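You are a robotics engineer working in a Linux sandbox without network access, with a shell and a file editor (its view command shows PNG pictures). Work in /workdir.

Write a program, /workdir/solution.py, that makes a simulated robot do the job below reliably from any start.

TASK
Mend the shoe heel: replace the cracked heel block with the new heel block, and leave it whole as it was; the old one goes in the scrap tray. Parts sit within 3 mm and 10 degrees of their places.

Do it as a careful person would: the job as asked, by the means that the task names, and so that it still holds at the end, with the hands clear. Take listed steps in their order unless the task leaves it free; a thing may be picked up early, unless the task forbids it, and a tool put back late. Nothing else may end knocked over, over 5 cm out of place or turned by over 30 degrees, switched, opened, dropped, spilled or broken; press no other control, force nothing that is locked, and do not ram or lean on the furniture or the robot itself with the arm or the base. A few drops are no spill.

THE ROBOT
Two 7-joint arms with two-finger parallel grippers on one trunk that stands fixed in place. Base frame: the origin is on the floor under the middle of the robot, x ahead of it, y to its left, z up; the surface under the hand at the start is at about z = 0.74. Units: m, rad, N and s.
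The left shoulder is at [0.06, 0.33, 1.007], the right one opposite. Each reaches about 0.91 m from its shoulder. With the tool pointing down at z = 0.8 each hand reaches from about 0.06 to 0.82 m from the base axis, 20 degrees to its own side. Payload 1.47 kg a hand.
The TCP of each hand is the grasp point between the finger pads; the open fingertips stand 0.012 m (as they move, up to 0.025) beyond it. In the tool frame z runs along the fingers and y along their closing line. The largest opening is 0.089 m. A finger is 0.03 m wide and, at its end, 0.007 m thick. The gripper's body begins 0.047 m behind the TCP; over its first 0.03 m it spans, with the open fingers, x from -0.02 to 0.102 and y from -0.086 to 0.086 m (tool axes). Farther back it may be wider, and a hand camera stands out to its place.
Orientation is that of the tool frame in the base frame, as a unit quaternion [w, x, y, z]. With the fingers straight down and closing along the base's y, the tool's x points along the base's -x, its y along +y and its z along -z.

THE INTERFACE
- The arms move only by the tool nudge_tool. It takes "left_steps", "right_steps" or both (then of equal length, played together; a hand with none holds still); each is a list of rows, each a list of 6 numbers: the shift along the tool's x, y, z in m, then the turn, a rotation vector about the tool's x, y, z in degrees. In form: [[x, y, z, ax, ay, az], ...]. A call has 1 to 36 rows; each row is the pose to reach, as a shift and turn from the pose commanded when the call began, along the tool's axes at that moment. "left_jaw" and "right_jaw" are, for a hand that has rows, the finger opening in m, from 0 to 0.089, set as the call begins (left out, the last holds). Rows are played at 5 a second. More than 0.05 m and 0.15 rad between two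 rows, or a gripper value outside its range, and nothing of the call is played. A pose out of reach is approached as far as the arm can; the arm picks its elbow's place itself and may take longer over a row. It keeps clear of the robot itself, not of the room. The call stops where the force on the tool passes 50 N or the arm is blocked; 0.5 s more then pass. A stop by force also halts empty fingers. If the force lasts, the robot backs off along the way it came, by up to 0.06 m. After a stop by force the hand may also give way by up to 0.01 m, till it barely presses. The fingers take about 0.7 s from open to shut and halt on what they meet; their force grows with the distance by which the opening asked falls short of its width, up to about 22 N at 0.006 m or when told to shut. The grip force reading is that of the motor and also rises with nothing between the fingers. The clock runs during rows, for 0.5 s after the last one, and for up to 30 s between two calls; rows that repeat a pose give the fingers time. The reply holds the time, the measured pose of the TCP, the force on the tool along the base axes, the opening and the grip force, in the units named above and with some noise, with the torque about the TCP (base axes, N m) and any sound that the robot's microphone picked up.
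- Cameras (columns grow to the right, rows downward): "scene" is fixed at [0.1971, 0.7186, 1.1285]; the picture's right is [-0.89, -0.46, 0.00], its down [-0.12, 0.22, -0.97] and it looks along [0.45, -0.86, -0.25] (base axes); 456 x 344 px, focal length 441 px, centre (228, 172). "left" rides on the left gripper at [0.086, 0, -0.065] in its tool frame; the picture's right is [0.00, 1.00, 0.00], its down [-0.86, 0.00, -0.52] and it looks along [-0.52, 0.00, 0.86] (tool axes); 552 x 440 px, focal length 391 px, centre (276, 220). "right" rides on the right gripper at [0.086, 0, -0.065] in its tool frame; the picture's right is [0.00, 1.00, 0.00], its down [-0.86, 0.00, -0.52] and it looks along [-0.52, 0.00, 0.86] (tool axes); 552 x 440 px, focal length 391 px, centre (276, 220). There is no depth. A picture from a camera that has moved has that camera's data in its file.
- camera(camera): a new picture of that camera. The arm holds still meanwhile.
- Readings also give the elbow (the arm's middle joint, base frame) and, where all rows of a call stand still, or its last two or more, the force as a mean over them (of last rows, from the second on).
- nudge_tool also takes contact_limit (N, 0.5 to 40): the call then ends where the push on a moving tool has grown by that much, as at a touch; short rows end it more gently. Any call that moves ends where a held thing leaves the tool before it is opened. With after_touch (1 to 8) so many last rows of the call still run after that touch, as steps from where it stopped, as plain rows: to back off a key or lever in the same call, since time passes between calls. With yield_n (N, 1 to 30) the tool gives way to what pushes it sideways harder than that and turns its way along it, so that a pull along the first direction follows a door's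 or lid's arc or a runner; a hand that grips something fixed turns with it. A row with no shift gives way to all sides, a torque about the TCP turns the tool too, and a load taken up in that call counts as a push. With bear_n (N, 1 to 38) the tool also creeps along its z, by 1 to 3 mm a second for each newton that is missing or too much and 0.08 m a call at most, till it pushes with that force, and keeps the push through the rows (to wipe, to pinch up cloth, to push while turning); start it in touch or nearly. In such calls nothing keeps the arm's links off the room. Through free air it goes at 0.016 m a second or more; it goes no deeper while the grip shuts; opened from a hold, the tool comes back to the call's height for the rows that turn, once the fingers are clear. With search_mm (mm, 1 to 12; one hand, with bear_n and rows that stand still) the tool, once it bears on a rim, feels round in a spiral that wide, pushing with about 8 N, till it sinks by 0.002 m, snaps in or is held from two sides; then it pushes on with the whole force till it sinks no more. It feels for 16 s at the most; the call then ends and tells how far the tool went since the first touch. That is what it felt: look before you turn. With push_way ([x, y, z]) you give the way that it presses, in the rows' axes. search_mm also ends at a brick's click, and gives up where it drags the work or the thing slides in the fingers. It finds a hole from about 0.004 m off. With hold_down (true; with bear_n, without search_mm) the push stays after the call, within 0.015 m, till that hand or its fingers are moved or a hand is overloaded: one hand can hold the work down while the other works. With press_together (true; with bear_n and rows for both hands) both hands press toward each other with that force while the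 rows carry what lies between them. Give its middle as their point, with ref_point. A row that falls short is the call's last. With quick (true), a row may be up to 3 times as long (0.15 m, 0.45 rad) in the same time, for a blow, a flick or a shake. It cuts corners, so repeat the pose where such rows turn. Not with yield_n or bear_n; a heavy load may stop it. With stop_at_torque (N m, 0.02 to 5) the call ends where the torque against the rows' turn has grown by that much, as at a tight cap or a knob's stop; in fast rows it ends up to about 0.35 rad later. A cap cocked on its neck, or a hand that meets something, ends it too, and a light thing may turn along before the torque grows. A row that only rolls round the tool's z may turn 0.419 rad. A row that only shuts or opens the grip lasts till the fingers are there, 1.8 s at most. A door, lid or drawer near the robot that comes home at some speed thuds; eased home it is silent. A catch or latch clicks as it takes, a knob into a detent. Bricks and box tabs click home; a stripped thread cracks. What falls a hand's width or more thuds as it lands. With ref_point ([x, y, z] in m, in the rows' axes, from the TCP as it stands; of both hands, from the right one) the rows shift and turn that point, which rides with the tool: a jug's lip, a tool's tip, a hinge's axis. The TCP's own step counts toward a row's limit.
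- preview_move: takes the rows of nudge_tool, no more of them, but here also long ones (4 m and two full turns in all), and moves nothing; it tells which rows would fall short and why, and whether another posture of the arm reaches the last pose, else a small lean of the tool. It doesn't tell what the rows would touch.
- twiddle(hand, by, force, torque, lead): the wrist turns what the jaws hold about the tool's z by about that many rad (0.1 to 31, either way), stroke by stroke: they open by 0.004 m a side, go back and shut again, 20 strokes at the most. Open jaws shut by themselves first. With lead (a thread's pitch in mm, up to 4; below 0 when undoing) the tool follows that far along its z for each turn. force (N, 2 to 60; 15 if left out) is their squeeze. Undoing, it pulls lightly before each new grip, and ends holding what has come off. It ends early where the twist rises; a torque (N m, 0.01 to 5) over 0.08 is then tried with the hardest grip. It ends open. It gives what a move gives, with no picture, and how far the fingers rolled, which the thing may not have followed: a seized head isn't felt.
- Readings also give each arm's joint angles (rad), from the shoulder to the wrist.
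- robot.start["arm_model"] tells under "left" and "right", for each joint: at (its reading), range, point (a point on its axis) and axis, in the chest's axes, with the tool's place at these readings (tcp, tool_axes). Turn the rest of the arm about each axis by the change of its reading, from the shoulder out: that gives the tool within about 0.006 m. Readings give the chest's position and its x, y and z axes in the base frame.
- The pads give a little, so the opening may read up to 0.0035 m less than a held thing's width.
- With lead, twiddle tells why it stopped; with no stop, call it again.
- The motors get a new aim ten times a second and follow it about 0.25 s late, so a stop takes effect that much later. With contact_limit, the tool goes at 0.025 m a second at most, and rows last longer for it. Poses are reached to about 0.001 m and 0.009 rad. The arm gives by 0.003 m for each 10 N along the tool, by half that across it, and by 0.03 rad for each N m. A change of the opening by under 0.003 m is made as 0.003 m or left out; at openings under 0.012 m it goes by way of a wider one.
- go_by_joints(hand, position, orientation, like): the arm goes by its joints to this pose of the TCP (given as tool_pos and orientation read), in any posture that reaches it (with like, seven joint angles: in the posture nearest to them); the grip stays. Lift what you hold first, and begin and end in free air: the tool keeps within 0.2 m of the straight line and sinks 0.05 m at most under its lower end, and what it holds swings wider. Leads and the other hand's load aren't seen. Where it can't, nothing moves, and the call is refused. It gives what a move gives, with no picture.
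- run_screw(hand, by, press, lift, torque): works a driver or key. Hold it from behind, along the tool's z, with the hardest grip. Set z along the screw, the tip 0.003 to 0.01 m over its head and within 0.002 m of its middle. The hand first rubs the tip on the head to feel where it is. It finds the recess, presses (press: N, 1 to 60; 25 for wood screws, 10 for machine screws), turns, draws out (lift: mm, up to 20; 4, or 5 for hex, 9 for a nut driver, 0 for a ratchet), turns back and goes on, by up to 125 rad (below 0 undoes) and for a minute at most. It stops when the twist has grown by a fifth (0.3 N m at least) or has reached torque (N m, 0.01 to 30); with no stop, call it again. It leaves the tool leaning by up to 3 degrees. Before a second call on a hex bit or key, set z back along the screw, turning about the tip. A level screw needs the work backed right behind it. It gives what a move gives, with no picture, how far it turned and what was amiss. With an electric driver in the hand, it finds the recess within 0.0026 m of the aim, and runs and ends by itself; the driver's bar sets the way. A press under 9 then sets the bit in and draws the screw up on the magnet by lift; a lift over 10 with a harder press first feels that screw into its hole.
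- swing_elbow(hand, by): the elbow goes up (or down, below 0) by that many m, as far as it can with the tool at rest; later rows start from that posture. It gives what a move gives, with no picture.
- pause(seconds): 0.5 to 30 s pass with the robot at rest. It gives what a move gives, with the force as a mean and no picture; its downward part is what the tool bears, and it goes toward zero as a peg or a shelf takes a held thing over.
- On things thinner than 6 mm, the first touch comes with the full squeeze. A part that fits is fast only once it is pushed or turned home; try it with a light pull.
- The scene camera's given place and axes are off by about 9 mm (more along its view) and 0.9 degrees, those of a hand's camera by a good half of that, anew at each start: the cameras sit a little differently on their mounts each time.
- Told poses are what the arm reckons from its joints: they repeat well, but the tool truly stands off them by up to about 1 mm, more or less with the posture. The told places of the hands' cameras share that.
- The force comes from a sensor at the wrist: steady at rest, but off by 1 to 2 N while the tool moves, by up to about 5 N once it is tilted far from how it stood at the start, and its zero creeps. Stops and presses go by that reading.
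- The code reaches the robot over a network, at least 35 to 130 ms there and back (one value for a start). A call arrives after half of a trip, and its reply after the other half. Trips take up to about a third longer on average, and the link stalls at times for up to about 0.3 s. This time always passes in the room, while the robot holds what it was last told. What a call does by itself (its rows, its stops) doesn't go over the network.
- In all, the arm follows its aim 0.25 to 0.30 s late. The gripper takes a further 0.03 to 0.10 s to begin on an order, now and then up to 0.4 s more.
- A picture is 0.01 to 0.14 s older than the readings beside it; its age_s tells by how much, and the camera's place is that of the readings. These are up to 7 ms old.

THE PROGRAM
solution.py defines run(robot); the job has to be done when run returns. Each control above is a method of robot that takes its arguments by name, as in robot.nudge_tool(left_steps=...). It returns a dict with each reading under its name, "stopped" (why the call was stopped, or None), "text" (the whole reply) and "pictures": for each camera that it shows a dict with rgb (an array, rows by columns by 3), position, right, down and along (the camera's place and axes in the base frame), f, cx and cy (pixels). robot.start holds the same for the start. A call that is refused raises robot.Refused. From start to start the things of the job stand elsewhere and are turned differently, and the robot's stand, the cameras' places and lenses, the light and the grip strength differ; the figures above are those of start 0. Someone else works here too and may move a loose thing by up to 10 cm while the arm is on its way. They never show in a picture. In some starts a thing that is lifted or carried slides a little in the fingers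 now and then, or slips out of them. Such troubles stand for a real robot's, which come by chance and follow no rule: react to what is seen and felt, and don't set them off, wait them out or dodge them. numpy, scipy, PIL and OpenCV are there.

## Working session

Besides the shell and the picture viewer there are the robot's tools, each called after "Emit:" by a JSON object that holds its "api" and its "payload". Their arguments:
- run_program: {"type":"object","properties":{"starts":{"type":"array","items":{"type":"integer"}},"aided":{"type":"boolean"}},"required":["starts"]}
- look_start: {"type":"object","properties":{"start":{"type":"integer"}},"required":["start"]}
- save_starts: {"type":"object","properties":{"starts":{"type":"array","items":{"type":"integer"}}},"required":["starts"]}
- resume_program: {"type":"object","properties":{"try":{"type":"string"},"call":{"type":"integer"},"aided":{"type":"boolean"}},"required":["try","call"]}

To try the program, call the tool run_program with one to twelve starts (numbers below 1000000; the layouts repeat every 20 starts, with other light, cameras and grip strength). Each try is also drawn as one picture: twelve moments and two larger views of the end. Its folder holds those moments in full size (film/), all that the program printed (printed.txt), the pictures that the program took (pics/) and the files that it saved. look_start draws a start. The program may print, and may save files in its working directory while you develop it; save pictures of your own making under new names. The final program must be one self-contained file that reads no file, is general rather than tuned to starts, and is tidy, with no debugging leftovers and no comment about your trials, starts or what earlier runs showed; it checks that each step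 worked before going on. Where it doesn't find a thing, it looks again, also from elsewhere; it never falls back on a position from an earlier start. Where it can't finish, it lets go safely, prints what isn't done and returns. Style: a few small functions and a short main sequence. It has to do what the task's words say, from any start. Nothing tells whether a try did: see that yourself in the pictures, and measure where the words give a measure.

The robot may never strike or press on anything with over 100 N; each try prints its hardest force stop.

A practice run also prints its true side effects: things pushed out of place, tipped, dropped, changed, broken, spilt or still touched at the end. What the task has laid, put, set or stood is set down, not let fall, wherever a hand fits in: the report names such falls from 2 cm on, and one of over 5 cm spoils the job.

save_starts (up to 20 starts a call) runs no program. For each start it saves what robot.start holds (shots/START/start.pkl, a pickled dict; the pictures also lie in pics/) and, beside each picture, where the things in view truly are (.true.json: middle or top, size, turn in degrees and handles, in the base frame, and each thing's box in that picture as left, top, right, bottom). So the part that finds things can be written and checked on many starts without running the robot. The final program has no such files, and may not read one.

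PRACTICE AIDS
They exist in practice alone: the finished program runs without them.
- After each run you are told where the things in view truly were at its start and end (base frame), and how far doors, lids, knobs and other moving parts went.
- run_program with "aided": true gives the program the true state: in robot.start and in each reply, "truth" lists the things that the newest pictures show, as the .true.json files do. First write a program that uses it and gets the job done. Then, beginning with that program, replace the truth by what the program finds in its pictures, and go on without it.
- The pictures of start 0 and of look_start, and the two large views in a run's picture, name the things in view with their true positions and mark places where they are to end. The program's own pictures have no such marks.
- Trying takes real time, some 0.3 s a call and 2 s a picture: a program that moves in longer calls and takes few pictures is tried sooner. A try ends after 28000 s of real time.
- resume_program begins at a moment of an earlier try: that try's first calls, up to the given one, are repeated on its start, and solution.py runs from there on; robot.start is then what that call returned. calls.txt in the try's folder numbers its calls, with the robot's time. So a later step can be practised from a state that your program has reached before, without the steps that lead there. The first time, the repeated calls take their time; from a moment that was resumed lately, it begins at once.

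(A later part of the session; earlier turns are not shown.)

```bash
cd /workdir && cat dev/p3_job.py
```

```text
# ---------------------------------------------------------------- what stands where

class Bench:
    """The last seen pose and the size of each thing, by name, and the parts that are on the heel's post."""

    def __init__(self, board, shots):
        self.board, self.at, self.stack = board, {}, [LIFT, OLD, BAND, TIP]
        self.ground = placed(board, grid(span(0.27, 0.006) - 0.06, span(0.6, 0.006), [0]))
        spots = placed(board, grid(span(0.18, 0.015) - 0.12, span(0.46, 0.02), [0]))
        spots[:, 2] = self.surface(spots)
        self.spots = spots[self.bare(shots, spots)]

    def past_edge(self, points):
        """How far points lie outside the board's nearest edge, and the outward direction there."""
        local = placed(inv(self.board), points)[..., :2]
        past = abs(local) - BOARD_SIZE / 2
        return past.max(-1), (np.sign(local) * np.eye(2)[past.argmax(-1)]) @ self.board[:3, :2].T

    def surface(self, points):
        return np.where(self.past_edge(points)[0] < 0, BOARD, TABLE)

    def over_tray(self, points, margin=0.0):
        return (abs(placed(inv(self.at[TRAY.name]), points))[..., :2] < TRAY_SIZE[:2] / 2 + margin).all(-1)

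    def in_tray(self, T):
        return self.over_tray(T[None, :3, 3], -0.012).all()

    def bare(self, shots, spots, radius=0.042):
        """Which spots one of the pictures shows as all board or all wood."""
        disc = grid(span(radius, radius / 5), span(radius, radius / 5), [0])
        discs = spots[:, None] + disc[norm(disc, axis=1) < 1.01 * radius]
        pale, wood = [np.max([tint([shot], colour, discs) for shot in shots], 0) for colour in ("pale", "wood")]
        return (abs(self.past_edge(spots)[0]) > radius) & (np.where(spots[:, 2] > TABLE, pale, wood) > 0.96)

    def planes(self, shape, points):
        """Planes on which a thing can rest over these points: board, table, across the edge, the tray, the sole."""
        floor = points * (1, 1, 0)
        if shape.size is None:
            return pose(floor + UP * BOARD)
        radius, (past, outward) = shape.size[0] / 2, self.past_edge(floor)
        tilt = np.arctan((BOARD - TABLE) / (radius + np.maximum(past, 0)))[:, None]
        across = pose(floor + UP * (TABLE + radius * np.sin(tilt)), np.cross(UP, outward) * tilt)
        planes = [pose(floor + UP * BOARD)[past < 0.006], pose(floor + UP * TABLE)[past > radius - 0.008],
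                  across[(past > -0.004) & (past < radius + 0.012)]]
        if TRAY.name in self.at and shape is not TRAY:
            planes.append(pose(floor + UP * self.tray_floor()[2, 3])[self.over_tray(floor)])
        if shape.lean == STEEP:
            over_sole = norm(placed(inv(self.at["heel"]), floor) - (0.16, 0, 0), axis=1) < 0.04
            planes.append(pose(floor + UP * SOLE)[over_sole])
        return np.concatenate(planes)

    def tray_floor(self):
        return self.at[TRAY.name] @ pose(UP * (TRAY_FLOOR - TRAY_SIZE[2] / 2))

    def loose(self, but):
        """Pose and size of each part that lies about, but for one."""
        return [(self.at[part.name], part.size) for part in (OLD, NEW, BAND, TIP) if part.name in self.at.keys() - {but}]

    def room(self, points, but=None):
        """The least gap between each group of points and the things on the bench, but for one."""
        boxes = [(self.board @ pose(LEAFLET[0], LEAFLET_LEAN), LEAFLET[1])] + self.loose(but)
        if "heel" in self.at:
            boxes += [(self.at["heel"] @ pose(middle), size) for middle, size in SHOE + [HEEL] * (but != "heel")]
        gaps = [(abs(placed(inv(T), points)) - np.divide(size, 2)).max(-1) for T, size in boxes]
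        if TRAY.name in self.at.keys() - {but}:
            past = abs(placed(inv(self.at[TRAY.name]), points)) - TRAY_SIZE / 2
            outside, within = past[..., :2].max(-1), self.over_tray(points.mean(-2, keepdims=True))
            gaps.append(np.maximum(np.where(within, -outside - 0.003, outside), past[..., 2]))
        return np.min(gaps, (0, -1))

    def ease(self, hand, tools, but=None, opening=OPEN):
        """How well a hand can work at these poses: 0 at best, below -1 when it is doubtful."""
        return hand.comfort(tools) + np.minimum(self.room(placed(tools, hand_points(opening)), but) / 0.02 - 1, 0)

    def headroom(self, hand, tools):
        """How much each pose has to be raised for the hand and what it holds to keep well clear of everything."""
        rises = np.arange(0, 0.14, 0.01)
        poses = pose(np.outer(rises, UP)) @ tools[..., None, :, :]
        close = (self.room(placed(poses, hand.outline())) < 0.015) & (poses[..., 2, 3] < CLEAR_HEIGHT)
        return np.where(close, rises + 0.01, 0).max(-1)

    def low_way(self, hand, way):
        """Lower and bend a way, so that a held part stays close over the table and goes round the tray and the shoe."""
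        line = way[-1, :3, 3] - way[0, :3, 3]
        bows = np.outer(span(0.3, 0.075), np.sin(np.linspace(0, np.pi, len(way))))
        ways = pose(bows[..., None] * np.cross(UP, line)) @ way
        ways[..., 2, 3] = max(CARRY_HEIGHT, way[:, 2, 3].min())
        ways[..., 2, 3] += maximum_filter1d(self.headroom(hand, ways), 3)
        places = ways[..., :3, 3]
        risks = self.over_tray(places, 0.03) + self.near_front(places) + 0.5 * abs(bows) - 0.5 * hand.comfort(ways)
        return ways[(places[..., 2] + 0.1 * risks).mean(1).argmin()]

    def near_front(self, points):
        """1 where the table's front edge may be, 0 over the board."""
        return ramp(placed(inv(self.board), points)[..., 0], -0.07, -0.15)

    def openness(self, spots, but=None):
        """How well spots serve to leave a part on: far from the other things and from the table's front edge."""
        return 4 * np.minimum(self.room(spots[:, None], but), 0.1) - 0.6 * self.near_front(spots)

    def seats(self, part):
        """The poses in which a part may end up: the cracked block in the tray, the others on the post."""
        if part is not OLD:
            return self.at["heel"] @ pose([UP * part.seat])
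        x, y, yaw = grid(span(0.012, 0.003), span(0.009, 0.003), circle(4)).T
        return self.tray_floor() @ level(np.c_[x, y, 0 * x + part.size[2] / 2], yaw)

    def match(self, shot, shape, near):
        """The pose of a thing that a close picture shows about where it is expected, and the quality of the match."""
        points = near[:3, 3] + grid(span(0.012, 0.003), span(0.012, 0.003), [0])
        planes = self.planes(shape, points) @ level((0, 0, 0), heading(near))
        # The bare lift hardly shows against the sole, so it keeps the heading that the whole heel gave.
        spread = UNTURNED if shape.colour == LIFT.colour else RESTING
        T, share = fit([shot], shape.edges, near, spread, np.geomspace(5, 2.5, 7))
        best = T, share * max(0.65, coloured([shot], shape, T))
        best = better(best, search([shot], shape, planes, spread, 0.002, turns=1), 0.01)
        T, quality = better(best, search([shot], shape, planes, RESTING, 0.002), 0.1)
        if T[2, 2] < 0.995:
            T, _ = fit([shot], shape.edges, T, LEANING, (4, 3, 2.5, 2.5))
        if shape.size is None or quality > 0.6:
            return T, quality
        # It may lean on something or lie on top of it, and so be nearer to the camera than it seems.
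        points = T[:3, 3] + grid(span(0.012, 0.004), span(0.012, 0.004), [0])
        points = np.concatenate([points + unit(shot.camera[:3, 3] - T[:3, 3]) * up for up in span(0.02, 0.007) + 0.012])
        found = [search([shot], shape, pose(points, lean) @ inv(shape.stances[0]), FREE, 0.002)
                 for lean in grid(span(shape.lean, SLIGHT), span(shape.lean, SLIGHT), [0])]
        return better((T, quality), max(found, key=lambda match: match[1]), 0.15)

    def measure(self, shot, shape, near):
        """Note and return the pose of a thing if the picture shows it; less proof will do where it was expected."""
        T, quality = self.match(shot, shape, near)
        mistaken = shape is not TRAY and any(norm(T[:3, 3] - other[:3, 3]) < 0.008 for other, _ in self.loose(shape.name))
        if not mistaken and quality > (LIKELY if apart(T, near) < 0.003 else SURE):
            self.at[shape.name] = T
            return T

    def topmost(self, shot, part):
        """Note and tell whether the picture shows this part as the topmost on the post."""
        heel, below = self.at["heel"], [other for other in self.stack if other is not part]
        without, with_it = [self.match(shot, heel_shape(stack), heel)[1] for stack in (below, below + [part])]
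        if with_it > max(without, LIKELY):
            self.stack = below + [part]
            self.at.pop(part.name, None)
        else:
            self.stack, self.at[part.name] = below, raised(heel, part.seat + 0.01)
        return part in self.stack


# ---------------------------------------------------------------- both arms at work

class Worker:
    """Both arms at the bench. One works while the other waits at its side."""

    def __init__(self, robot):
        self.hands = [Hand(robot, "left"), Hand(robot, "right")]
        self.hand, self.bench, self.dropped, self.misses = self.hands[0], None, set(), []

    def go(self, hand, tool, jaw=None):
        """Bring a hand to a pose, or as low over it as a brisk move may safely come."""
        for other in self.hands:
            if other is not hand and tool is not hand.home and apart(other.tool, other.home) > 0.03:
                self.go(other, other.home)
        self.hand = hand
        if not hand.part and tool[2, 3] > FOLD_HEIGHT and norm(tool[:2, 3] - hand.shoulder[:2]) < 0.45:
            hand.travel(raised(hand.aim, max(0, FOLD_HEIGHT - hand.aim[2, 3])), jaw=jaw)
            if hand.fold(tool):
                return
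        tool = raised(tool, self.bench.headroom(hand, tool)) if self.bench else tool
        way = hand.way(tool)
        if len(way) < 3 and norm(tool[:2, 3] - hand.aim[:2, 3]) < 0.015:
            way = []
        elif hand.part:
            way = self.bench.low_way(hand, way)
        else:
            way[:, 2, 3] = np.maximum(way[:, 2, 3], CLEAR_HEIGHT)
        hand.travel(*way, tool, jaw=None if hand.part else jaw)

    # ------------------------------------------------------------ looking

    def overviews(self, near=None):
        """Pictures of the bench from above: first over the place in question, if any, then from all sides."""
        views = [(hand, downward(xyz, np.radians(yaw))) for side, xyz, yaw in OVERVIEWS for hand in self.hands
                 if hand.side == side and (hand.part or not self.hand.part)]
        if near is not None:
            views.sort(key=lambda view: norm(view[1][:2, 3] - near[:2, 3]))
            out = near[:2, 3] - self.hand.shoulder[:2]
            above = self.hand.shoulder[:2] + unit(out) * min(norm(out), 0.6)
            views.insert(0, (self.hand, downward((*above, 1.03), heading(self.hand.aim))))
        for hand, view in views:
            self.go(hand, view, WIDE)
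            yield hand.look()

    def survey(self):
        """Find the board, the heel, the tray and the new block."""
        shots = []
        for shot in self.overviews():
            shots.append(shot)
            board, quality = find_board(shots) if len(shots) > 2 else (None, 0)
            if quality > 0.45:
                break
        else:
            raise Stuck("the work board isn't to be seen")
        self.bench = bench = Bench(board, shots)
        for shape in (heel_shape(bench.stack), TRAY, part_shape(NEW)):
            bench.at[shape.name] = next(self.sightings(shape, shots))

    def sightings(self, shape, shots):
        """Places where a thing may be, from these pictures and then from new ones; each is offered only once."""
        bench = self.bench
        planes = bench.planes(shape, bench.ground)
        places = planes[:, :3, 3]
        reach = np.min([norm(places[:, :2] - hand.shoulder[:2], axis=1) for hand in self.hands], 0)
        free = bench.room(places[:, None] + UP * 0.02, shape.name) > -0.012
        astray = (shape.lean == STEEP) & (bench.past_edge(places)[0] > 0.03)
        planes = planes[(reach < REACH) & (free | astray)]
        for group in chain([shots], ([shot] for shot in self.overviews(bench.at.get(shape.name)))):
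            T, quality = search(group, shape, planes, RESTING, 0.004)
            if quality > LIKELY:
                yield T
                planes = planes[norm(planes[:, :2, 3] - T[:2, 3], axis=1) > 0.02]
        raise Stuck(f"the {shape.name} isn't to be seen")

    def close_in(self, shape, station):
        """Find a thing from close by. station(T) gives the hand and the pose from which to look at it."""
        shots = []
        for T in chain([self.bench.at[shape.name]], self.sightings(shape, shots)):
            for _ in range(3):
                self.bench.at[shape.name] = T
                hand, view = station(T)
                self.go(hand, view, OPEN)
                shots[:] = [hand.look()]
                T = self.bench.measure(shots[0], shape, T)
                if T is None:
                    break
                if station(T)[0] is hand and apart(station(T)[1], view) < 0.012:
                    break
            if T is not None:
                return T

    def on_heel(self, part):
        """Look from straight above whether the part is the topmost on the post."""
        above = self.bench.at["heel"][:3, 3] + UP * (part.seat + 0.08)
        self.go(self.hand, downward(above, heading(self.hand.aim)), OPEN)
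        return self.bench.topmost(self.hand.look(), part)

    # ------------------------------------------------------------ taking

    def seat_ease(self, part):
        """How well each hand serves with each of the four grips at the part's seat."""
        tools = self.bench.seats(part)[:, None] @ grips(part)
        return np.array([self.bench.ease(hand, tools, "heel").max(0) for hand in self.hands])

    def choose(self, part, T, tools, liking, but, opening=OPEN):
        """The best hand and pose for taking a part at T, with the fingertips off the bench, and the ease of it."""
        tips = placed(tools, np.r_[hand_points(OPEN), hand_points(part.size[1])])
        rises = np.maximum(self.bench.surface(tips) + 0.001 - tips[..., 2], 0).max(-1)
        bites = T[2, 3] + abs(T[2, :3]) @ part.size / 2 - tips[..., 2].min(-1) - rises
        tools = pose(np.outer(rises, UP)) @ tools
        ease = np.array([self.bench.ease(hand, tools, but, opening) for hand in self.hands])
        ease -= 2 * ramp(bites, 0.006, 0.002) + sum(apart(tools, miss) < 0.006 for miss in self.misses)
        index, best = np.unravel_index((ease + liking).argmax(), ease.shape)
        return self.hands[index], tools[best], ease[index, best]

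    def best_grip(self, part, T, but):
        """Choose among the four grips; one that serves at the seat too, or that a hand is poised for, is liked."""
        tools = T @ grips(part, T)
        poised = np.array([apart(hand.tool @ pose(UP * 0.03), tools) < 0.036 for hand in self.hands])
        liking = 0.5 * np.maximum(self.seat_ease(part), -1.2) + GRIP_LIKING + 0.12 * poised + [[0.05], [0]]
        return self.choose(part, T, tools, liking, but)

    def best_pinch(self, part, T):
        """Choose among pinches from any way round, upright or leaning, for a part that the grips can't get at."""
        yaw, lean = grid(circle(12), span(0.5, 0.25)).T
        tools = downward(T[:3, 3], heading(T) + yaw) @ pose(turn=np.outer(lean, (0, 1, 0)))
        left, right = flanks(part, inv(tools) @ T)
        tools = tools @ pose(np.c_[0.018 * lean, (left + right) / 2, 0 * lean - 0.02])
        return self.choose(part, T, tools, -0.5 * abs(lean) - 50 * (right - left), part.name, part.size[1] + PLAY)

    def straddle(self, part, tool):
        """Bring the open fingers gently down round a part. A pose that they can't get to is avoided from then on."""
        self.hand.feel(tool)
        if apart(self.hand.tool, tool) > 0.004:
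            self.misses.append(tool)
            raise Mishap(f"the fingers didn't get down round the {part.name}")

    def pull_clear(self, part, T):
        """Shift a part that lies too close to something into the open."""
        bench, (hand, tool, _) = self.bench, self.best_pinch(part, T)
        self.go(hand, tool @ pose(-UP * 0.14), np.ptp(flanks(part, inv(tool) @ T)) + PLAY)
        self.straddle(part, tool)
        hand.move(jaw=0, rest=5)
        if hand.opening < 0.006 or hand.feel(tool @ pose(-UP * 0.035)) < -0.01:
            raise Mishap(f"the {part.name} couldn't be pulled clear")
        shifts = (bench.spots - hand.aim[:3, 3]) * (1, 1, 0)
        ways = pose(np.linspace(0, shifts, 8)[1:]) @ hand.aim
        scores = bench.ease(hand, ways, part.name).mean(0) + 2 * bench.openness(bench.spots, part.name)
        hand.feel(ways[-1, np.argmax(scores - norm(shifts, axis=1))])
        hand.feel(hand.aim, beyond=hand.aim[2, 3] - TABLE)
        bench.at[part.name] = hand.tool @ inv(tool) @ T
        hand.let_go()

    def pick(self, part):
        """Take a part off the heel or up from the bench. False for a cracked block that lies wedged in the tray."""
        bench, on_heel = self.bench, part in self.bench.stack
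        shape = heel_shape(bench.stack) if on_heel else part_shape(part, part in self.dropped)
        inner = pose(UP * part.seat * on_heel)

        def station(T):
            hand, tool, _ = self.best_grip(part, T @ inner, shape.name)
            return hand, tool @ pose(-UP * 0.06)

        T = self.close_in(shape, station)
        if not on_heel and self.best_grip(part, T, part.name)[2] < CRAMPED:
            if part is OLD and bench.in_tray(T) and self.best_pinch(part, T)[2] < CRAMPED:
                return False
            self.pull_clear(part, T)
            T = self.close_in(shape, station)
        hand, view = station(T)
        tool = view @ pose(UP * 0.06)
        self.go(hand, view, OPEN)
        self.straddle(part, tool)
        seen = bench.measure(hand.look(), shape, T)
        if seen is None or apart(seen, T) > 0.006:
            raise Mishap(f"the {part.name} has moved")
        if apart(hand.tool, seen @ inv(T) @ tool) > 0.0012:
            hand.feel(seen @ inv(T) @ tool)
        hand.grasp(part, seen @ inner)
        hand.look()
        bench.at.pop(part.name, None)
        bench.stack = [other for other in bench.stack if other is not part]
        hand.back_off(0.055 if on_heel else 0.03, step=0.008)
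        if hand.stopped:
            raise Mishap(f"the {part.name} doesn't come free")
        return True

    def turn_over(self):
        """Pass the held part to the other hand, which takes it by the face that the first one has free."""
        giver, part = self.hand, self.hand.part
        taker = self.hands[giver is self.hands[0]]
        ready = {giver: downward((0.45, 0.2 * giver.sign, 1.15), 0),
                 taker: downward((0.45, 0.2 * taker.sign, 1.15), taker.sign * np.pi / 2)}
        self.go(giver, ready[giver])
        giver.travel(flipped(pose((0.45, 0, 1.15), (-giver.sign * np.pi / 2 * round(abs(giver.hold[2, 2])), 0, 0))))
        giver.look()
        T = giver.tool @ giver.hold
        T = T if T[1, 2] * taker.sign > 0 else flipped(T)
        tool = min(T @ grips(part), key=lambda tool: tool[2, 0])
        try:
            taker.travel(*taker.way(ready[taker]), tool @ pose(-UP * 0.05), jaw=OPEN)
            taker.feel(tool)
            taker.grasp(part, T)
            self.hand = taker
            giver.let_go()
        finally:
            if not taker.part:
                taker.let_go()
            for hand in (taker, giver):
                hand.travel(hand.aim @ pose(-UP * 0.05), ready[hand])
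        taker.look()

    # ------------------------------------------------------------ putting

    def set_down(self, seat, leeway):
        """Lower the held part till it rests at this pose, or within leeway of it, and leave it there."""
        hand, part = self.hand, self.hand.part
        self.go(hand, raised(seat @ inv(hand.hold), 0.05))
        hand.look()
        tool = seat @ inv(hand.hold)
        left = hand.feel(raised(tool, 0.006)) + 0.006
        if not hand.stopped:
            left = hand.feel(tool, beyond=0.008, step=0.002, limit=3)
        if not -0.006 < left < leeway:
            raise Mishap(f"the {part.name} found no rest where it was to go")
        self.bench.at[part.name] = hand.tool @ hand.hold
        hand.let_go()

    def park(self):
        """Lay the held part on a bare spot from which a hand can take it on to its seat."""
        hand, part, bench = self.hand, self.hand.part, self.bench
        spots, now = bench.spots[norm(bench.spots[:, :2] - hand.shoulder[:2], axis=1) < 0.7], hand.tool @ hand.hold
        if not len(spots):
            raise Stuck(f"there is no bare spot for the {part.name}")
        poses = level(spots[:, None] + UP * part.size[2] / 2, heading(bench.seats(part)[0]) + circle(8)).reshape(-1, 4, 4)
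        onward = np.stack([bench.ease(taker, poses[:, None] @ grips(part)) for taker in self.hands], 1)
        scores = bench.ease(hand, poses @ inv(hand.hold)) + bench.openness(poses[:, :3, 3])
        scores += (onward + self.seat_ease(part) + GRIP_LIKING).max((1, 2))
        scores -= 0.5 * apart(poses, now) + 0.03 * abs(wrap(heading(poses) - heading(now)))
        seat = poses[scores.argmax()]
        try:
            self.set_down(seat, 0.016)
        except Mishap:
            bench.spots = bench.spots[norm(bench.spots - seat[:3, 3], axis=1) > 0.05 * bool(hand.part)]
            raise

    def scrap(self):
        """Set the held block down in the tray, and see that it lies there."""
        hand, part, bench = self.hand, self.hand.part, self.bench

        def best_seat():
            seats, now = bench.seats(part), hand.tool @ hand.hold
            scores = bench.ease(hand, seats @ inv(hand.hold), opening=part.size[1] + PLAY)
            scores -= 3 * norm(seats[:, :2, 3] - bench.at[TRAY.name][:2, 3], axis=1)
            return seats[np.argmax(scores - 0.04 * abs(wrap(heading(seats) - heading(now))))]

        def station(tray):
            return hand, downward(tray[:3, 3] + UP * 0.17, heading(best_seat() @ inv(hand.hold))) @ pose((-0.02, 0, 0))

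        self.close_in(TRAY, station)
        self.set_down(best_seat(), 0.006)
        T = bench.measure(hand.look(), part_shape(part), bench.at[part.name])
        self.close_in(TRAY, station)
        if T is None or not bench.in_tray(T):
            raise Mishap(f"the {part.name} isn't seen in the tray")

    def line_up(self):
        """Bring the held part just over the post, once all is seen to be ready. Returns the tool's pose at the seat."""
        hand, part, below = self.hand, self.hand.part, self.bench.stack[-1]
        above = POST_TOP - part.seat + part.size[2] / 2

        def seated(heel):
            return heel @ pose(UP * part.seat) @ inv(hand.hold)

        heel = self.close_in(heel_shape(self.bench.stack),
                             lambda heel: (hand, raised(seated(heel), above + 0.035) @ pose((-0.03, 0, 0))))
        if below is not LIFT and not self.bench.topmost(hand.look(), below):
            self.park()
            if not self.on_heel(below):
                self.carry(below, self.mount)
            raise Mishap(f"the {below.name} had to be seen to first")
        if hand.overhang() > 0.002:
            raise Mishap(f"the {part.name} has shifted too far in the fingers")
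        hand.move(raised(seated(heel), above + 0.012), step=0.02)
        hand.move(raised(seated(heel), above + 0.005), step=0.004)
        return seated(heel)

    def mount(self):
        """Slide the held part onto the post, push it home if it is the tip, and see that it sits."""
        hand, part, snaps, tool = self.hand, self.hand.part, self.hand.snaps, self.line_up()
        if hand.feel(tool, beyond=0.002, step=0.002, limit=7) > 0.003:
            hand.move(rest=3, bear_n=8, search_mm=4)
        if hand.tool[2, 3] - tool[2, 3] > 0.003:
            if part is TIP and part in self.dropped:
                hand.back_off(0.05)
                self.turn_over()
            raise Mishap(f"the {part.name} didn't slide onto the post")
        if part is TIP:
            hand.move(rest=12, bear_n=20)
        hand.let_go()
        if not self.on_heel(part):
            raise Mishap(f"the {part.name} isn't seen on the heel")
        if part is TIP and hand.snaps == snaps:
            self.press_home()

    def press_home(self):
        """Push the tip down with the shut fingertips."""
        hand, snaps = self.hand, self.hand.snaps
        top = TIP.seat + TIP.size[2] / 2 + finger_reach(0.01)
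        tool = downward(placed(self.bench.at["heel"], [(POST_X, 0, top)])[0], heading(hand.aim))
        hand.move(raised(tool, 0.015), jaw=0.01, rest=4)
        hand.feel(tool, beyond=0.002, step=0.003)
        hand.move(rest=15, bear_n=32)
        hand.back_off(0.05)
        if hand.snaps == snaps:
            raise Stuck("the tip is on the heel but wasn't heard to snap home")

    # ------------------------------------------------------------ whole steps

    def carry(self, part, put=None):
        """Take a part and park it, or put it at its seat. A grip that doesn't serve is changed on the bench."""
        for _ in range(12):
            try:
                fresh = not self.hand.part
                if fresh and not self.pick(part):
                    return
                if self.hand.hold[2, 2] > -0.5:
                    self.turn_over()
                tools = self.bench.seats(part) @ inv(self.hand.hold)
                if put and fresh and self.bench.ease(self.hand, tools, "heel", part.size[1] + PLAY).max() > -1.2:
                    return put()
                self.park()
                if not put:
                    return
            except Mishap as mishap:
                print(f"Trying again: {mishap}.")
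                self.recover(part)
        raise Stuck(f"the {part.name} couldn't be brought to its place")

    def recover(self, part):
        """Get the hand clear after a mishap, and work out where to look for the part."""
        hand, bench = self.hand, self.bench
        if hand.part:
            return hand.back_off(0.05)
        if part.name not in bench.at and part not in bench.stack:
            below = hand.tool[:3, 3] * (1, 1, 0)
            height = bench.surface(below[None])[0] + part.size[2] / 2
            bench.at[part.name] = level(below + UP * height, heading(hand.tool))
            self.dropped.add(part)
        hand.let_go()
        if part in bench.stack or norm(bench.at[part.name][:2, 3] - bench.at["heel"][:2, 3]) < 0.05:
            self.on_heel(part)

    def withdraw(self, *errors):
        """Set down whatever is still held, and bring both hands clear."""
        for _ in range(3):
            with suppress(*errors):
                if self.hand.part:
                    self.park()
        for hand in sorted(self.hands, key=lambda hand: hand is not self.hand):
            with suppress(*errors):
                self.go(hand, hand.home)


def run(robot):
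    worker, errors = Worker(robot), (Stuck, Mishap, robot.Refused)
    steps = [("taking off the tip", TIP, None), ("taking off the band", BAND, None),
             ("scrapping the cracked block", OLD, worker.scrap), ("fitting the new block", NEW, worker.mount),
             ("putting back the band", BAND, worker.mount), ("pressing on the tip", TIP, worker.mount)]
    try:
        worker.survey()
        while steps:
            worker.carry(*steps[0][1:])
            steps.pop(0)
        print("The heel is mended.")
    except errors as reason:
        print(f"Stopped: {reason}. Not done: {', '.join(step[0] for step in steps)}.")
    worker.withdraw(*errors)
```

```bash
cd /workdir && cat dev/dbg.py && cat dev/edge.py && cat dev/t32.py && cat dev/v.py && ls runs | tail -30
```

```text
# ================= debugging wrapper (development only)
import pickle as _pk, traceback as _tb, time as _tm, builtins as _bi
_LOG, _TXT, _TRUTH = [], [], {}
_clock = [0.0, 0]
def _say(*a):
    _TXT.append('%6.1f c%-3d ' % tuple(_clock) + ' '.join(str(x) for x in a))
def print(*a):
    _say('PRINT', *a); _bi.print('%.0f' % _clock[0], *a)
def _fmt(T):
    return 'None' if T is None else '(%.4f %.4f %.4f) y%.1f t%.1f' % (*T[:3, 3], np.degrees(heading(T)), np.degrees(np.arccos(min(1, abs(T[2, 2])))))
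def _err(T, name, dz=0):
    t = _TRUTH.get(name)
    if T is None or t is None: return ''
    d = (T[:3, 3] + (0, 0, dz) - t['centre']) * 1000
    return 'ERR %.1f %.1f %.1f yaw %.1f (true tilt %s)' % (*d, np.degrees(wrap(heading(T) - np.radians(t['yaw']))), t.get('tilt'))
class _Proxy:
    def __init__(s, robot): s.r = robot; s.start = robot.start; s.Refused = robot.Refused; s.n = 0
    def __getattr__(s, name):
        def call(**kw):
            rep = getattr(s.r, name)(**kw); _clock[1] += 1
            if 'time_s' in rep: _clock[0] = rep['time_s']
            if name == 'camera':
                _TRUTH.clear(); _TRUTH.update({t['name']: t for t in rep.get('truth', []) if 'centre' in t})
            elif name == 'nudge_tool':
                h = 'left' if 'left_steps' in kw else 'right'
                extra = [l for l in rep['text'].split('\n') if l.strip() and not l.startswith(('left_', 'right_', 'chest', 'time_s', 'left joints', 'right joints'))]
                _say('   ', h[0], len(kw[h + '_steps']), {k: v for k, v in kw.items() if 'steps' not in k} or '', rep[h + '_tool_pos'], 'F', rep[h + '_force'], 'w', rep[h + '_gripper_width'], 'j7 %.0f' % np.degrees(rep[h + '_joint angles'][6]), 'E', rep[h + '_elbow'], (rep['stopped'] or '')[:90], [e[:150] for e in extra if not e.startswith('stopped')] or '')
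            elif name == 'go_by_joints':
                h = kw['hand']; _say('   J', h[0], rep[h + '_tool_pos'], 'E', rep[h + '_elbow'], rep[h + '_joint angles'], np.round(kw['like'], 2), rep['stopped'] or '', [l[:150] for l in rep['text'].split('\n') if l.strip() and not l.startswith(('left_', 'right_', 'chest', 'time_s', 'left joints', 'right joints'))] or '')
            for h in ('left', 'right'):
                if h + '_elbow' in rep: _cur[h] = max(_cur.get(h, 0), abs(rep[h + '_elbow'][1])) if _clock[0] > 20 else 0
            return rep
        return call
_look, _search, _mh, _play = Hand.look, search, Hand.measure_hold, Hand.play
_cur = {}
def _wrap_look(self):
    cam = self.robot.camera
    def spy(**kw):
        rep = cam(**kw); _cur['pic'] = rep['pictures'][self.side]; _cur['truth'] = rep.get('truth'); return rep
    self.robot.camera = spy
    entry = dict(side=self.side, tool=self.tool, opening=self.opening, part=self.part and self.part.name, hold=self.hold, t=_clock[0])
    _say('LOOK #%d' % len(_LOG), self.side, _fmt(self.tool)); _LOG.append(entry)
    try: shot = _look(self)
    finally:
        del self.robot.camera
        entry.update(pic=_cur['pic'], truth=_cur['truth'], mount=self.mount, hold_after=self.hold)
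    shot.index = len(_LOG) - 1
    return shot
Hand.look = _wrap_look
def search(shots, shape, places, spread, slack, turns=24):
    t0 = _tm.process_time(); T, q = _search(shots, shape, places, spread, slack, turns)
    if _cur.get('quiet'): return T, q
    _say('  search', shape.name, shape.colour, [s.index for s in shots], len(places), turns, 'free' if spread is FREE else '', 'q %.2f' % q, _fmt(T), _err(T, 'heel lift', 0.847) if shape.name == 'heel' else _err(T, shape.name), '%.1fs' % (_tm.process_time() - t0))
    _LOG[shots[-1].index].setdefault('found', []).append((shape.edges, T, q, shape.name))
    return T, q
_match = Bench.match
def _wrap_match(self, shot, shape, near):
    t0 = _tm.process_time(); _cur['quiet'] = True; T, q = _match(self, shot, shape, near); _cur['quiet'] = False
    _say('  match', shape.name, shape.colour, shot.index, 'q %.2f' % q, 'moved %.1f' % (1000 * apart(T, near)), _fmt(T), _err(T, 'heel lift', 0.847) if shape.name == 'heel' else _err(T, shape.name), '%.1fs' % (_tm.process_time() - t0))
    _LOG[shot.index].setdefault('found', []).append((shape.edges, T, q, shape.name))
    return T, q
Bench.match = _wrap_match
_bf = best_fit
def best_fit(*a):
    out = _bf(*a)
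    if out[1] > _cur.get('share', 0) + 0.1: _cur['share'] = out[1]; _cur['T'] = out[0]
    return out
def _wrap_mh(self, shot):
    before = self.hold; _cur['share'] = 0; _cur['T'] = self.hold; _mh(self, shot); o = offset(before, self.hold)
    _say('  hold', self.part.name, 'q %.2f' % _cur['share'], 'at', (self.hold[:3, 3] * 1000).round(1), 'change', (o[:3] * 1000).round(1), np.degrees(o[3:]).round(1), 'bias', self.bias is not None and (offset(np.eye(4), self.bias) * np.repeat([1000, 57.3], 3))[[0, 2, 4]].round(1), _err(self.tool @ self.hold, self.part.name))
    _LOG[-1].setdefault('found', []).append((part_shape(self.part).edges, self.tool @ _cur['T'], _cur['share'], 'hold'))
Hand.measure_hold = _wrap_mh
def _trace(cls, name):
    f = getattr(cls, name)
    def g(self, *a, **k):
        _say('>>', name, *[x.name for x in a if hasattr(x, 'name')], *[_fmt(x) for x in a if isinstance(x, np.ndarray) and x.shape == (4, 4)])
        out = f(self, *a, **k)
        if name == 'feel': _say('<< left %.1f mm' % (out * 1000))
        return out
    setattr(cls, name, g)
for _n in ('pick', 'pull_clear', 'straddle', 'park', 'scrap', 'mount', 'set_down', 'recover', 'on_heel', 'press_home', 'turn_over'): _trace(Worker, _n)
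_trace(Hand, 'feel')
_run = run
def run(robot):
    try: _run(_Proxy(robot))
    except Exception: _say(_tb.format_exc()); _bi.print(_tb.format_exc()[-700:])
    finally:
        _bi.print('t=%.0f calls=%d pics=%d elbows %.2f %.2f' % (_clock[0], _clock[1], len(_LOG), _cur.get('left', 0), _cur.get('right', 0)))
        open('log.txt', 'w').write('\n'.join(_TXT) + '\n'); _pk.dump(_LOG, open('log.pkl', 'wb'))


# ---- stress test: the old block is let go over the tray; one thin part is let go at the leaflet's foot
import zlib as _z
_S = {}
_set_down, _park = Worker.set_down, Worker.park
def _rng(self):
    if 'rng' not in _S: _S['rng'] = np.random.default_rng(_z.crc32(self.hand.robot.start['pictures']['scene']['rgb'].tobytes()) + SEED)
    return _S['rng']
def _lose(hand):
    part, hand.part = hand.part, None
    _bi.print('DROP', part.name, hand.tool[:3, 3].round(3)); _say('DROP', part.name)
    hand.move(jaw=0.06, rest=4)
    return part
def _drop_set_down(self, seat, leeway):
    hand, rng = self.hand, _rng(self)
    if hand.part is OLD and 'old' not in _S and self.bench.in_tray(seat):
        _S['old'] = 1
        hand.move(pose((*rng.uniform(-0.02, 0.02, 2), -rng.uniform(0, 0.08))) @ hand.aim @ pose(turn=(0, rng.uniform(-0.3, 0.3), rng.uniform(-0.5, 0.5))))
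        raise Mishap(f"the {_lose(hand).name} slipped out of the fingers")
    if hand.part in (TIP, BAND) and 'thin' not in _S and (hand.part is BAND or rng.random() < 0.5):
        _S['thin'] = 1
        b = self.bench.board; y = float(np.clip(placed(inv(b), np.array([(0.6, 0.25, 0)]))[0, 1], 0.0, 0.3))
        tool = b @ downward((0.10, y, 0.80), 0) @ pose(turn=(0, 0.5, 0))
        tool = tool if tool[0, 2] > 0 else b @ downward((0.10, y, 0.80), 0) @ pose(turn=(0, -0.5, 0))
        self.go(hand, raised(tool, 0.1))
        goal = pose(turned(b, np.array([(0.085, 0, -0.012)]))[0]) @ tool
        hand.feel(pose(turned(b, np.array([(0.04, 0, 0)]))[0]) @ tool, limit=2); hand.feel(goal, limit=1.5)
        part = _lose(hand)
        hand.back_off(0.12); hand.move(b @ downward((0.05, y, 0.95), 0))
        raise Mishap(f"the {part.name} slipped out of the fingers")
    return _set_down(self, seat, leeway)
Worker.set_down = _drop_set_down
_carry = Worker.carry
def _sly_carry(self, part, put=None):
    _carry(self, part, put)
    if put and part is not OLD and part is not TIP and 'sly' not in _S and _rng(self).random() < 0.4:
        _S['sly'] = 1; _S['thin'] = 1
        _carry(self, part); _bi.print('TOOK OFF', part.name); _say('TOOK OFF')
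        self.bench.stack.append(part); self.bench.at.pop(part.name)
Worker.carry = _sly_carry
import sys, pickle, glob, re, numpy as np
sys.path.insert(0,'/workdir/dev')
from core import *
P={p.name:p for p in (OLD,NEW,BAND,TIP)}
rows=[]
for f in sorted(glob.glob('runs/0[12]*/log.pkl')):
    if int(f[5:8])<int(sys.argv[1]): continue
    L=pickle.load(open(f,'rb')); bias=None; prev=None
    for i,e in enumerate(L):
        if not e['part'] or 'hold_after' not in e: prev=None; continue
        part=P[e['part']]; edges=part_shape(part).edges
        shot=Shot(e['pic'],e['mount'])
        for s in (1,-1):
            across = s*(e['opening']/2+np.array([-0.0005,0.016]))
            shot.hide(grid((-0.016,0.018),across,(-0.04,finger_reach(e['opening'])-0.001)))
        if prev!=(e['part'],e['side']):
            T,base=fit([shot],edges,e['hold'],(0.002,0.001,0.001,0.01,0.01,0.01),(5,4,3,2.5,2.5))
            bias=inv(T)@e['hold'] if base>0.45 and apart(T,e['hold'])<0.003 else np.eye(4); prev=(e['part'],e['side']); continue
        seen,found=e['hold']@inv(bias),[]
        for swing in (0,0.7):
            slides=grid(span(0.01,0.002),[0],span(0.008,0.002),[0],span(swing,0.1),[0])
            poses=pose(seen[:3,3]+slides[:,:3],slides[:,3:])@pose(-seen[:3,3])@seen
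            found.append(best_fit([shot],edges,poses,(0.005,0.001,0.003,0.01,0.02+swing/7,0.01),0.0012,3))
        t=[t for t in (e['truth'] or []) if t['name']==part.name and 'centre' in t]
        tilt=lambda T: np.degrees(np.arccos(min(1,abs((e['tool']@T@bias)[2,2]))))
        tt=None if not t else min(t[0].get('tilt',0),180-t[0].get('tilt',0))
        rows.append((f[5:-8],i,part.colour,base,found[0][1],found[1][1],tilt(found[0][0]),tilt(found[1][0]),tt))
pickle.dump(rows,open('dev/holds.pkl','wb'))
print(len(rows))
for r in rows:
    if r[5]>r[4]+0.06 or (r[8] is not None and abs(r[8]-r[6])>5): print('%s %d %s base %.2f plain %.2f swung %.2f tilts %.0f %.0f true %s'%r)
# montage of logged looks with fitted outlines: v.py RUN cols "[idx]"
import sys,pickle; sys.path.insert(0,'dev')
from p1_vision import *
run=sys.argv[1]; cols=int(sys.argv[2]); log=pickle.load(open(f'runs/{run}/log.pkl','rb')); idx=eval(sys.argv[3]); raw=len(sys.argv)>4
ims=[]
for i in idx:
    e=log[i]; im=e['pic']['rgb'][...,::-1].copy(); sh=Shot(e['pic'],e['tool']@e['mount'])
    for k,(edges,T,q,name) in enumerate(e.get('found',[])):
        if T is None: continue
        px,_,_,seen=sh.edges(edges,T)
        if not raw:
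            for p in px[seen]: cv2.circle(im,tuple(int(v) for v in p.round()),1,(255,255,0) if q>0.5 else (255,0,255),-1)
        cv2.putText(im,'%s %.2f'%(name,q),(4,36+18*k),0,0.5,(255,0,0),1)
    im=cv2.resize(im,(552,440)); cv2.putText(im,f'{i} {e["side"]} t={e["t"]:.0f}',(4,16),0,0.6,(255,0,0),2); ims.append(im)
while len(ims)%cols: ims.append(np.zeros_like(ims[0]))
cv2.imwrite('pics/m.png',np.vstack([np.hstack(ims[i:i+cols]) for i in range(0,len(ims),cols)]))
025_start116
025_start117
025_start118
025_start119
026_start115
027_start115
028_start80
028_start81
028_start82
028_start83
028_start84
028_start85
028_start86
028_start87
028_start88
028_start89
029_start90
029_start92
029_start94
029_start95
029_start97
029_start99
030_start90
030_start91
030_start92
030_start93
030_start94
030_start96
030_start98
030_start99
```

```bash
cd /workdir && wc -l runs/030_start98/log.txt && tail -75 runs/030_start98/log.txt | cut -c1-230
```

```text
437 runs/030_start98/log.txt
 442.1 c199   hold heel band q 0.00 at [-1.7  0.  20.3] change [0. 0. 0.] [-0. -0.  0.] bias [-0.1 -0.2 -0.1] ERR 0.9 0.4 0.4 yaw 1.0 (true tilt 0)
 444.0 c200     l 6  [0.5054, 0.5221, 0.7962] F [-0.1, -0.1, -0.3] w 0.0428 j7 3 E [0.157, 0.46, 1.2571]  
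 444.0 c200 >> mount
 448.3 c201     l 18  [0.6358, 0.2041, 0.952] F [-0.2, -0.2, -0.4] w 0.0428 j7 -49 E [0.2591, 0.4, 1.2169]  
 448.3 c201 LOOK #51 left (0.6358 0.2041 0.9520) y-82.8 t0.3
 448.3 c202   hold heel band q 0.89 at [-4.4  0.  19.2] change [-2.8 -0.   1.1] [0.1 2.5 0. ] bias [-0.1 -0.2 -0.1] ERR 1.2 -2.4 2.8 yaw 0.2 (true tilt 5)
 448.3 c202   match heel red 51 q 0.92 moved 1.3 (0.6394 0.1749 0.0016) y-82.2 t0.1 ERR 1.4 -1.1 1.6 yaw 0.8 (true tilt 0) 0.2s
 448.3 c202 LOOK #52 left (0.6358 0.2041 0.9520) y-82.8 t0.3
 448.3 c203   hold heel band q 0.89 at [-6.2  0.1 20.7] change [-1.7 -0.  -1.5] [ 0.1  1.3 -0. ] bias [-0.1 -0.2 -0.1] ERR 0.9 -0.7 1.4 yaw 0.2 (true tilt 5)
 448.3 c203   match heel brown 52 q 0.46 moved 0.4 (0.6393 0.1745 0.0017) y-82.2 t0.1 ERR 1.3 -1.5 1.7 yaw 0.8 (true tilt 0) 0.0s
 448.3 c203   match heel red 52 q 0.91 moved 1.0 (0.6398 0.1740 0.0015) y-82.3 t0.1 ERR 1.8 -2.0 1.5 yaw 0.7 (true tilt 0) 0.2s
 450.6 c204     l 5  [0.6401, 0.1704, 0.9293] F [0.0, -0.6, 0.2] w 0.0428 j7 -46 E [0.271, 0.401, 1.2048]  
 452.0 c205     l 4  [0.6398, 0.1711, 0.9223] F [0.0, 0.0, -0.1] w 0.0428 j7 -46 E [0.272, 0.4022, 1.2028]  
 452.0 c205 >> feel (0.6397 0.1708 0.9031) y-82.2 t3.7
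 455.0 c206     l 12 {'contact_limit': 7} [0.6396, 0.1714, 0.9028] F [-1.2, 0.4, 4.2] w 0.0428 j7 -45 E [0.2749, 0.405, 1.1989]  
 455.0 c206 << left -0.3 mm
 457.1 c207     l 4 {'left_jaw': 0.0498} [0.6395, 0.1714, 0.9029] F [-0.1, -0.2, 0.5] w 0.0496 j7 -45 E [0.2751, 0.4041, 1.1988]  
 458.7 c208     l 5  [0.6395, 0.1742, 0.9513] F [0.0, -0.4, 0.3] w 0.0496 j7 -47 E [0.265, 0.3978, 1.212]  
 458.7 c208 >> on_heel heel band
 460.0 c209     l 3 {'left_jaw': 0.06} [0.6395, 0.1745, 0.9611] F [-0.4, 0.1, 0.3] w 0.0596 j7 -47 E [0.2689, 0.3829, 1.2122]  
 460.0 c209 LOOK #53 left (0.6395 0.1745 0.9611) y-82.2 t0.5
 460.0 c210   match heel red 53 q 0.42 moved 0.8 (0.6395 0.1746 0.0019) y-83.2 t0.1 ERR 1.5 -1.4 1.9 yaw -0.2 (true tilt 0) 0.0s
 460.0 c210   match heel gold 53 q 0.92 moved 0.2 (0.6395 0.1748 0.0015) y-82.4 t0.1 ERR 1.5 -1.2 1.5 yaw 0.6 (true tilt 0) 0.2s
 460.0 c210 >> pick rubber heel tip
 464.1 c211     l 16 {'left_jaw': 0.06} [0.6025, 0.4303, 0.8249] F [-0.1, -0.2, 0.3] w 0.0596 j7 -66 E [0.2082, 0.4949, 1.205]  
 464.1 c211 LOOK #54 left (0.6025 0.4303 0.8249) y-82.5 t0.1
 464.1 c212   match rubber heel tip black 54 q 0.85 moved 1.9 (0.6032 0.4307 0.7458) y-82.6 t0.2 ERR 1.2 0.7 0.8 yaw 0.4 (true tilt 0) 0.1s
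 465.5 c213     l 3 {'left_jaw': 0.06} [0.6024, 0.4288, 0.826] F [0.0, -0.3, 0.1] w 0.0596 j7 -66 E [0.208, 0.4952, 1.2061]  
 465.5 c213 >> straddle rubber heel tip (0.6034 0.4288 0.7660) y-82.6 t0.2
 465.5 c213 >> feel (0.6034 0.4288 0.7660) y-82.6 t0.2
 468.7 c214     l 13 {'contact_limit': 4} [0.6035, 0.429, 0.7655] F [0.1, -0.2, 0.1] w 0.0596 j7 -62 E [0.228, 0.506, 1.179]  
 468.7 c214 << left -0.5 mm
 468.7 c214 LOOK #55 left (0.6035 0.4290 0.7655) y-82.5 t0.1
 468.7 c215   match rubber heel tip black 55 q 0.76 moved 0.9 (0.6031 0.4305 0.7467) y-82.6 t0.1 ERR 1.1 0.5 1.7 yaw 0.4 (true tilt 0) 0.1s
 468.7 c215 >> feel (0.6034 0.4286 0.7669) y-82.6 t0.1
 470.0 c216     l 2 {'contact_limit': 4} [0.6037, 0.4289, 0.7669] F [-0.1, -0.1, -0.1] w 0.0596 j7 -63 E [0.2271, 0.505, 1.18]  
 470.0 c216 << left -0.0 mm
 472.0 c217     l 5 {'left_jaw': 0.0} [0.6037, 0.4288, 0.7669] F [0.0, -0.2, 0.0] w 0.0395 j7 -63 E [0.2271, 0.505, 1.18]  
 472.0 c217 LOOK #56 left (0.6037 0.4288 0.7669) y-82.5 t0.1
 472.0 c218   hold rubber heel tip q 0.00 at [-1.8  0.  20.2] change [0. 0. 0.] [0. 0. 0.] bias [-0.1  0.1 -0. ] ERR 1.4 0.6 0.7 yaw 0.5 (true tilt 0)
 473.9 c219     l 6  [0.6031, 0.4283, 0.797] F [-0.1, -0.2, -0.2] w 0.0395 j7 -64 E [0.218, 0.5001, 1.1941]  
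 473.9 c219 >> mount
 477.4 c220     l 14  [0.6345, 0.2042, 0.9538] F [0.0, -0.1, 0.0] w 0.0395 j7 -49 E [0.2559, 0.4002, 1.2199]  
 477.4 c220 LOOK #57 left (0.6345 0.2042 0.9538) y-82.6 t0.1
 477.4 c221   hold rubber heel tip q 0.65 at [-2.7  0.  21.1] change [-0.9 -0.  -0.9] [0.1 0.8 0.1] bias [-0.1  0.1 -0. ] ERR 1.1 0.8 0.7 yaw 0.5 (true tilt 0)
 477.4 c221   match heel gold 57 q 0.88 moved 0.3 (0.6396 0.1748 0.0017) y-82.5 t0.1 ERR 1.6 -1.2 1.7 yaw 0.5 (true tilt 0) 0.2s
 477.4 c221 LOOK #58 left (0.6345 0.2042 0.9538) y-82.6 t0.1
 477.4 c222   hold rubber heel tip q 0.63 at [-3.4  0.1 21.8] change [-0.7 -0.  -0.7] [0.  0.8 0. ] bias [-0.1  0.1 -0. ] ERR 1.0 1.5 -0.0 yaw 0.6 (true tilt 0)
 477.4 c222   match heel red 58 q 0.48 moved 0.7 (0.6397 0.1742 0.0018) y-82.8 t0.1 ERR 1.7 -1.8 1.8 yaw 0.2 (true tilt 0) 0.0s
 477.4 c222   match heel gold 58 q 0.87 moved 0.1 (0.6395 0.1747 0.0016) y-82.4 t0.1 ERR 1.5 -1.3 1.6 yaw 0.6 (true tilt 0) 0.2s
 479.5 c223     l 4  [0.6394, 0.1729, 0.9318] F [-0.2, 0.0, 0.1] w 0.0412 j7 -46 E [0.271, 0.3949, 1.2061]  
 480.9 c224     l 4  [0.6394, 0.1729, 0.9248] F [-0.1, -0.1, -0.1] w 0.0412 j7 -46 E [0.272, 0.3962, 1.205]  
 480.9 c224 >> feel (0.6396 0.1728 0.9141) y-82.6 t1.5
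 483.2 c225     l 8 {'contact_limit': 7} [0.6397, 0.1725, 0.9168] F [0.0, 0.1, 0.9] w 0.0412 j7 -46 E [0.2742, 0.3959, 1.203] stopped in row 8 (left hand): the force on the tool changed by as much as was asked; the c 
 483.2 c225 << left 2.7 mm
 486.2 c226     l 12 {'bear_n': 20} [0.6413, 0.17, 0.9141] F [-3.8, 1.2, 19.0] w 0.0412 j7 -45 E [0.275, 0.3951, 1.2019]  
 488.5 c227     l 4 {'left_jaw': 0.0482} [0.6411, 0.1698, 0.9146] F [-0.5, -0.1, 0.2] w 0.0484 j7 -45 E [0.274, 0.395, 1.2029]  
 490.1 c228     l 5  [0.6401, 0.1733, 0.9506] F [-0.1, 0.2, 0.3] w 0.0484 j7 -47 E [0.2669, 0.3899, 1.2121]  
 490.1 c228 >> on_heel rubber heel tip
 491.3 c229     l 3 {'left_jaw': 0.06} [0.6388, 0.1752, 0.9722] F [-0.2, -0.1, 0.2] w 0.0596 j7 -48 E [0.2661, 0.382, 1.2161]  
 491.3 c229 LOOK #59 left (0.6388 0.1752 0.9722) y-82.7 t0.3
 491.3 c230   match heel gold 59 q 0.17 moved 0.4 (0.6393 0.1744 0.0017) y-81.7 t0.1 ERR 1.3 -1.6 1.7 yaw 1.3 (true tilt 0) 0.0s
 491.3 c230   match heel black 59 q 0.56 moved 1.4 (0.6406 0.1745 0.0016) y-81.5 t0.1 ERR 2.6 -1.5 1.6 yaw 1.5 (true tilt 0) 0.1s
 491.3 c230 >> press_home
 493.2 c231     l 5 {'left_jaw': 0.01} [0.6392, 0.1746, 0.9377] F [-0.3, 0.0, 0.3] w 0.0101 j7 -47 E [0.2699, 0.3869, 1.2099]  
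 493.2 c231 >> feel (0.6392 0.1747 0.9225) y-82.7 t0.0
 494.9 c232     l 7 {'contact_limit': 4} [0.6399, 0.1749, 0.927] F [0.2, 0.1, 1.2] w 0.0101 j7 -47 E [0.2721, 0.3881, 1.208] stopped in row 6 (left hand): the force on the tool changed by as much as was asked; the c 
 494.9 c232 << left 4.5 mm
 498.5 c233     l 15 {'bear_n': 32} [0.6416, 0.1732, 0.9268] F [-6.1, 3.5, 32.6] w 0.0104 j7 -46 E [0.2722, 0.386, 1.2081]  
 500.2 c234     l 5  [0.6395, 0.1747, 0.9547] F [-0.2, -0.1, 0.0] w 0.0101 j7 -48 E [0.2667, 0.3809, 1.2138]  
 500.2 c234 PRINT Stopped: the tip is on the heel but wasn't heard to snap home. Not done: pressing on the tip.
 501.6 c235     l 4  [0.6392, 0.1749, 1.0203] F [0.1, 0.0, 0.2] w 0.0101 j7 -50 E [0.2619, 0.367, 1.2219]  
 504.1 c236    J l [0.2993, 0.4198, 1.1303] E [-0.085, 0.2812, 1.2621] [-0.332, -0.717, -0.016, 2.178, -0.009, 1.677, -1.546] [-0.36 -0.6   0.    2.1   0.    1.7  -1.56]  
 505.3 c237     r 3  [0.3001, -0.4203, 1.1299] F [-0.1, 0.2, 0.1] w 0.0515 j7 -88 E [-0.0839, -0.2821, 1.2631]  
 506.2 c238    J r [0.3001, -0.4203, 1.1299] E [-0.0839, -0.2821, 1.2631] [-0.328, -0.714, -0.019, 2.176, -0.01, 1.677, -1.541] [-0.36 -0.6   0.    2.1   0.    1.7  -1.56]  
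```

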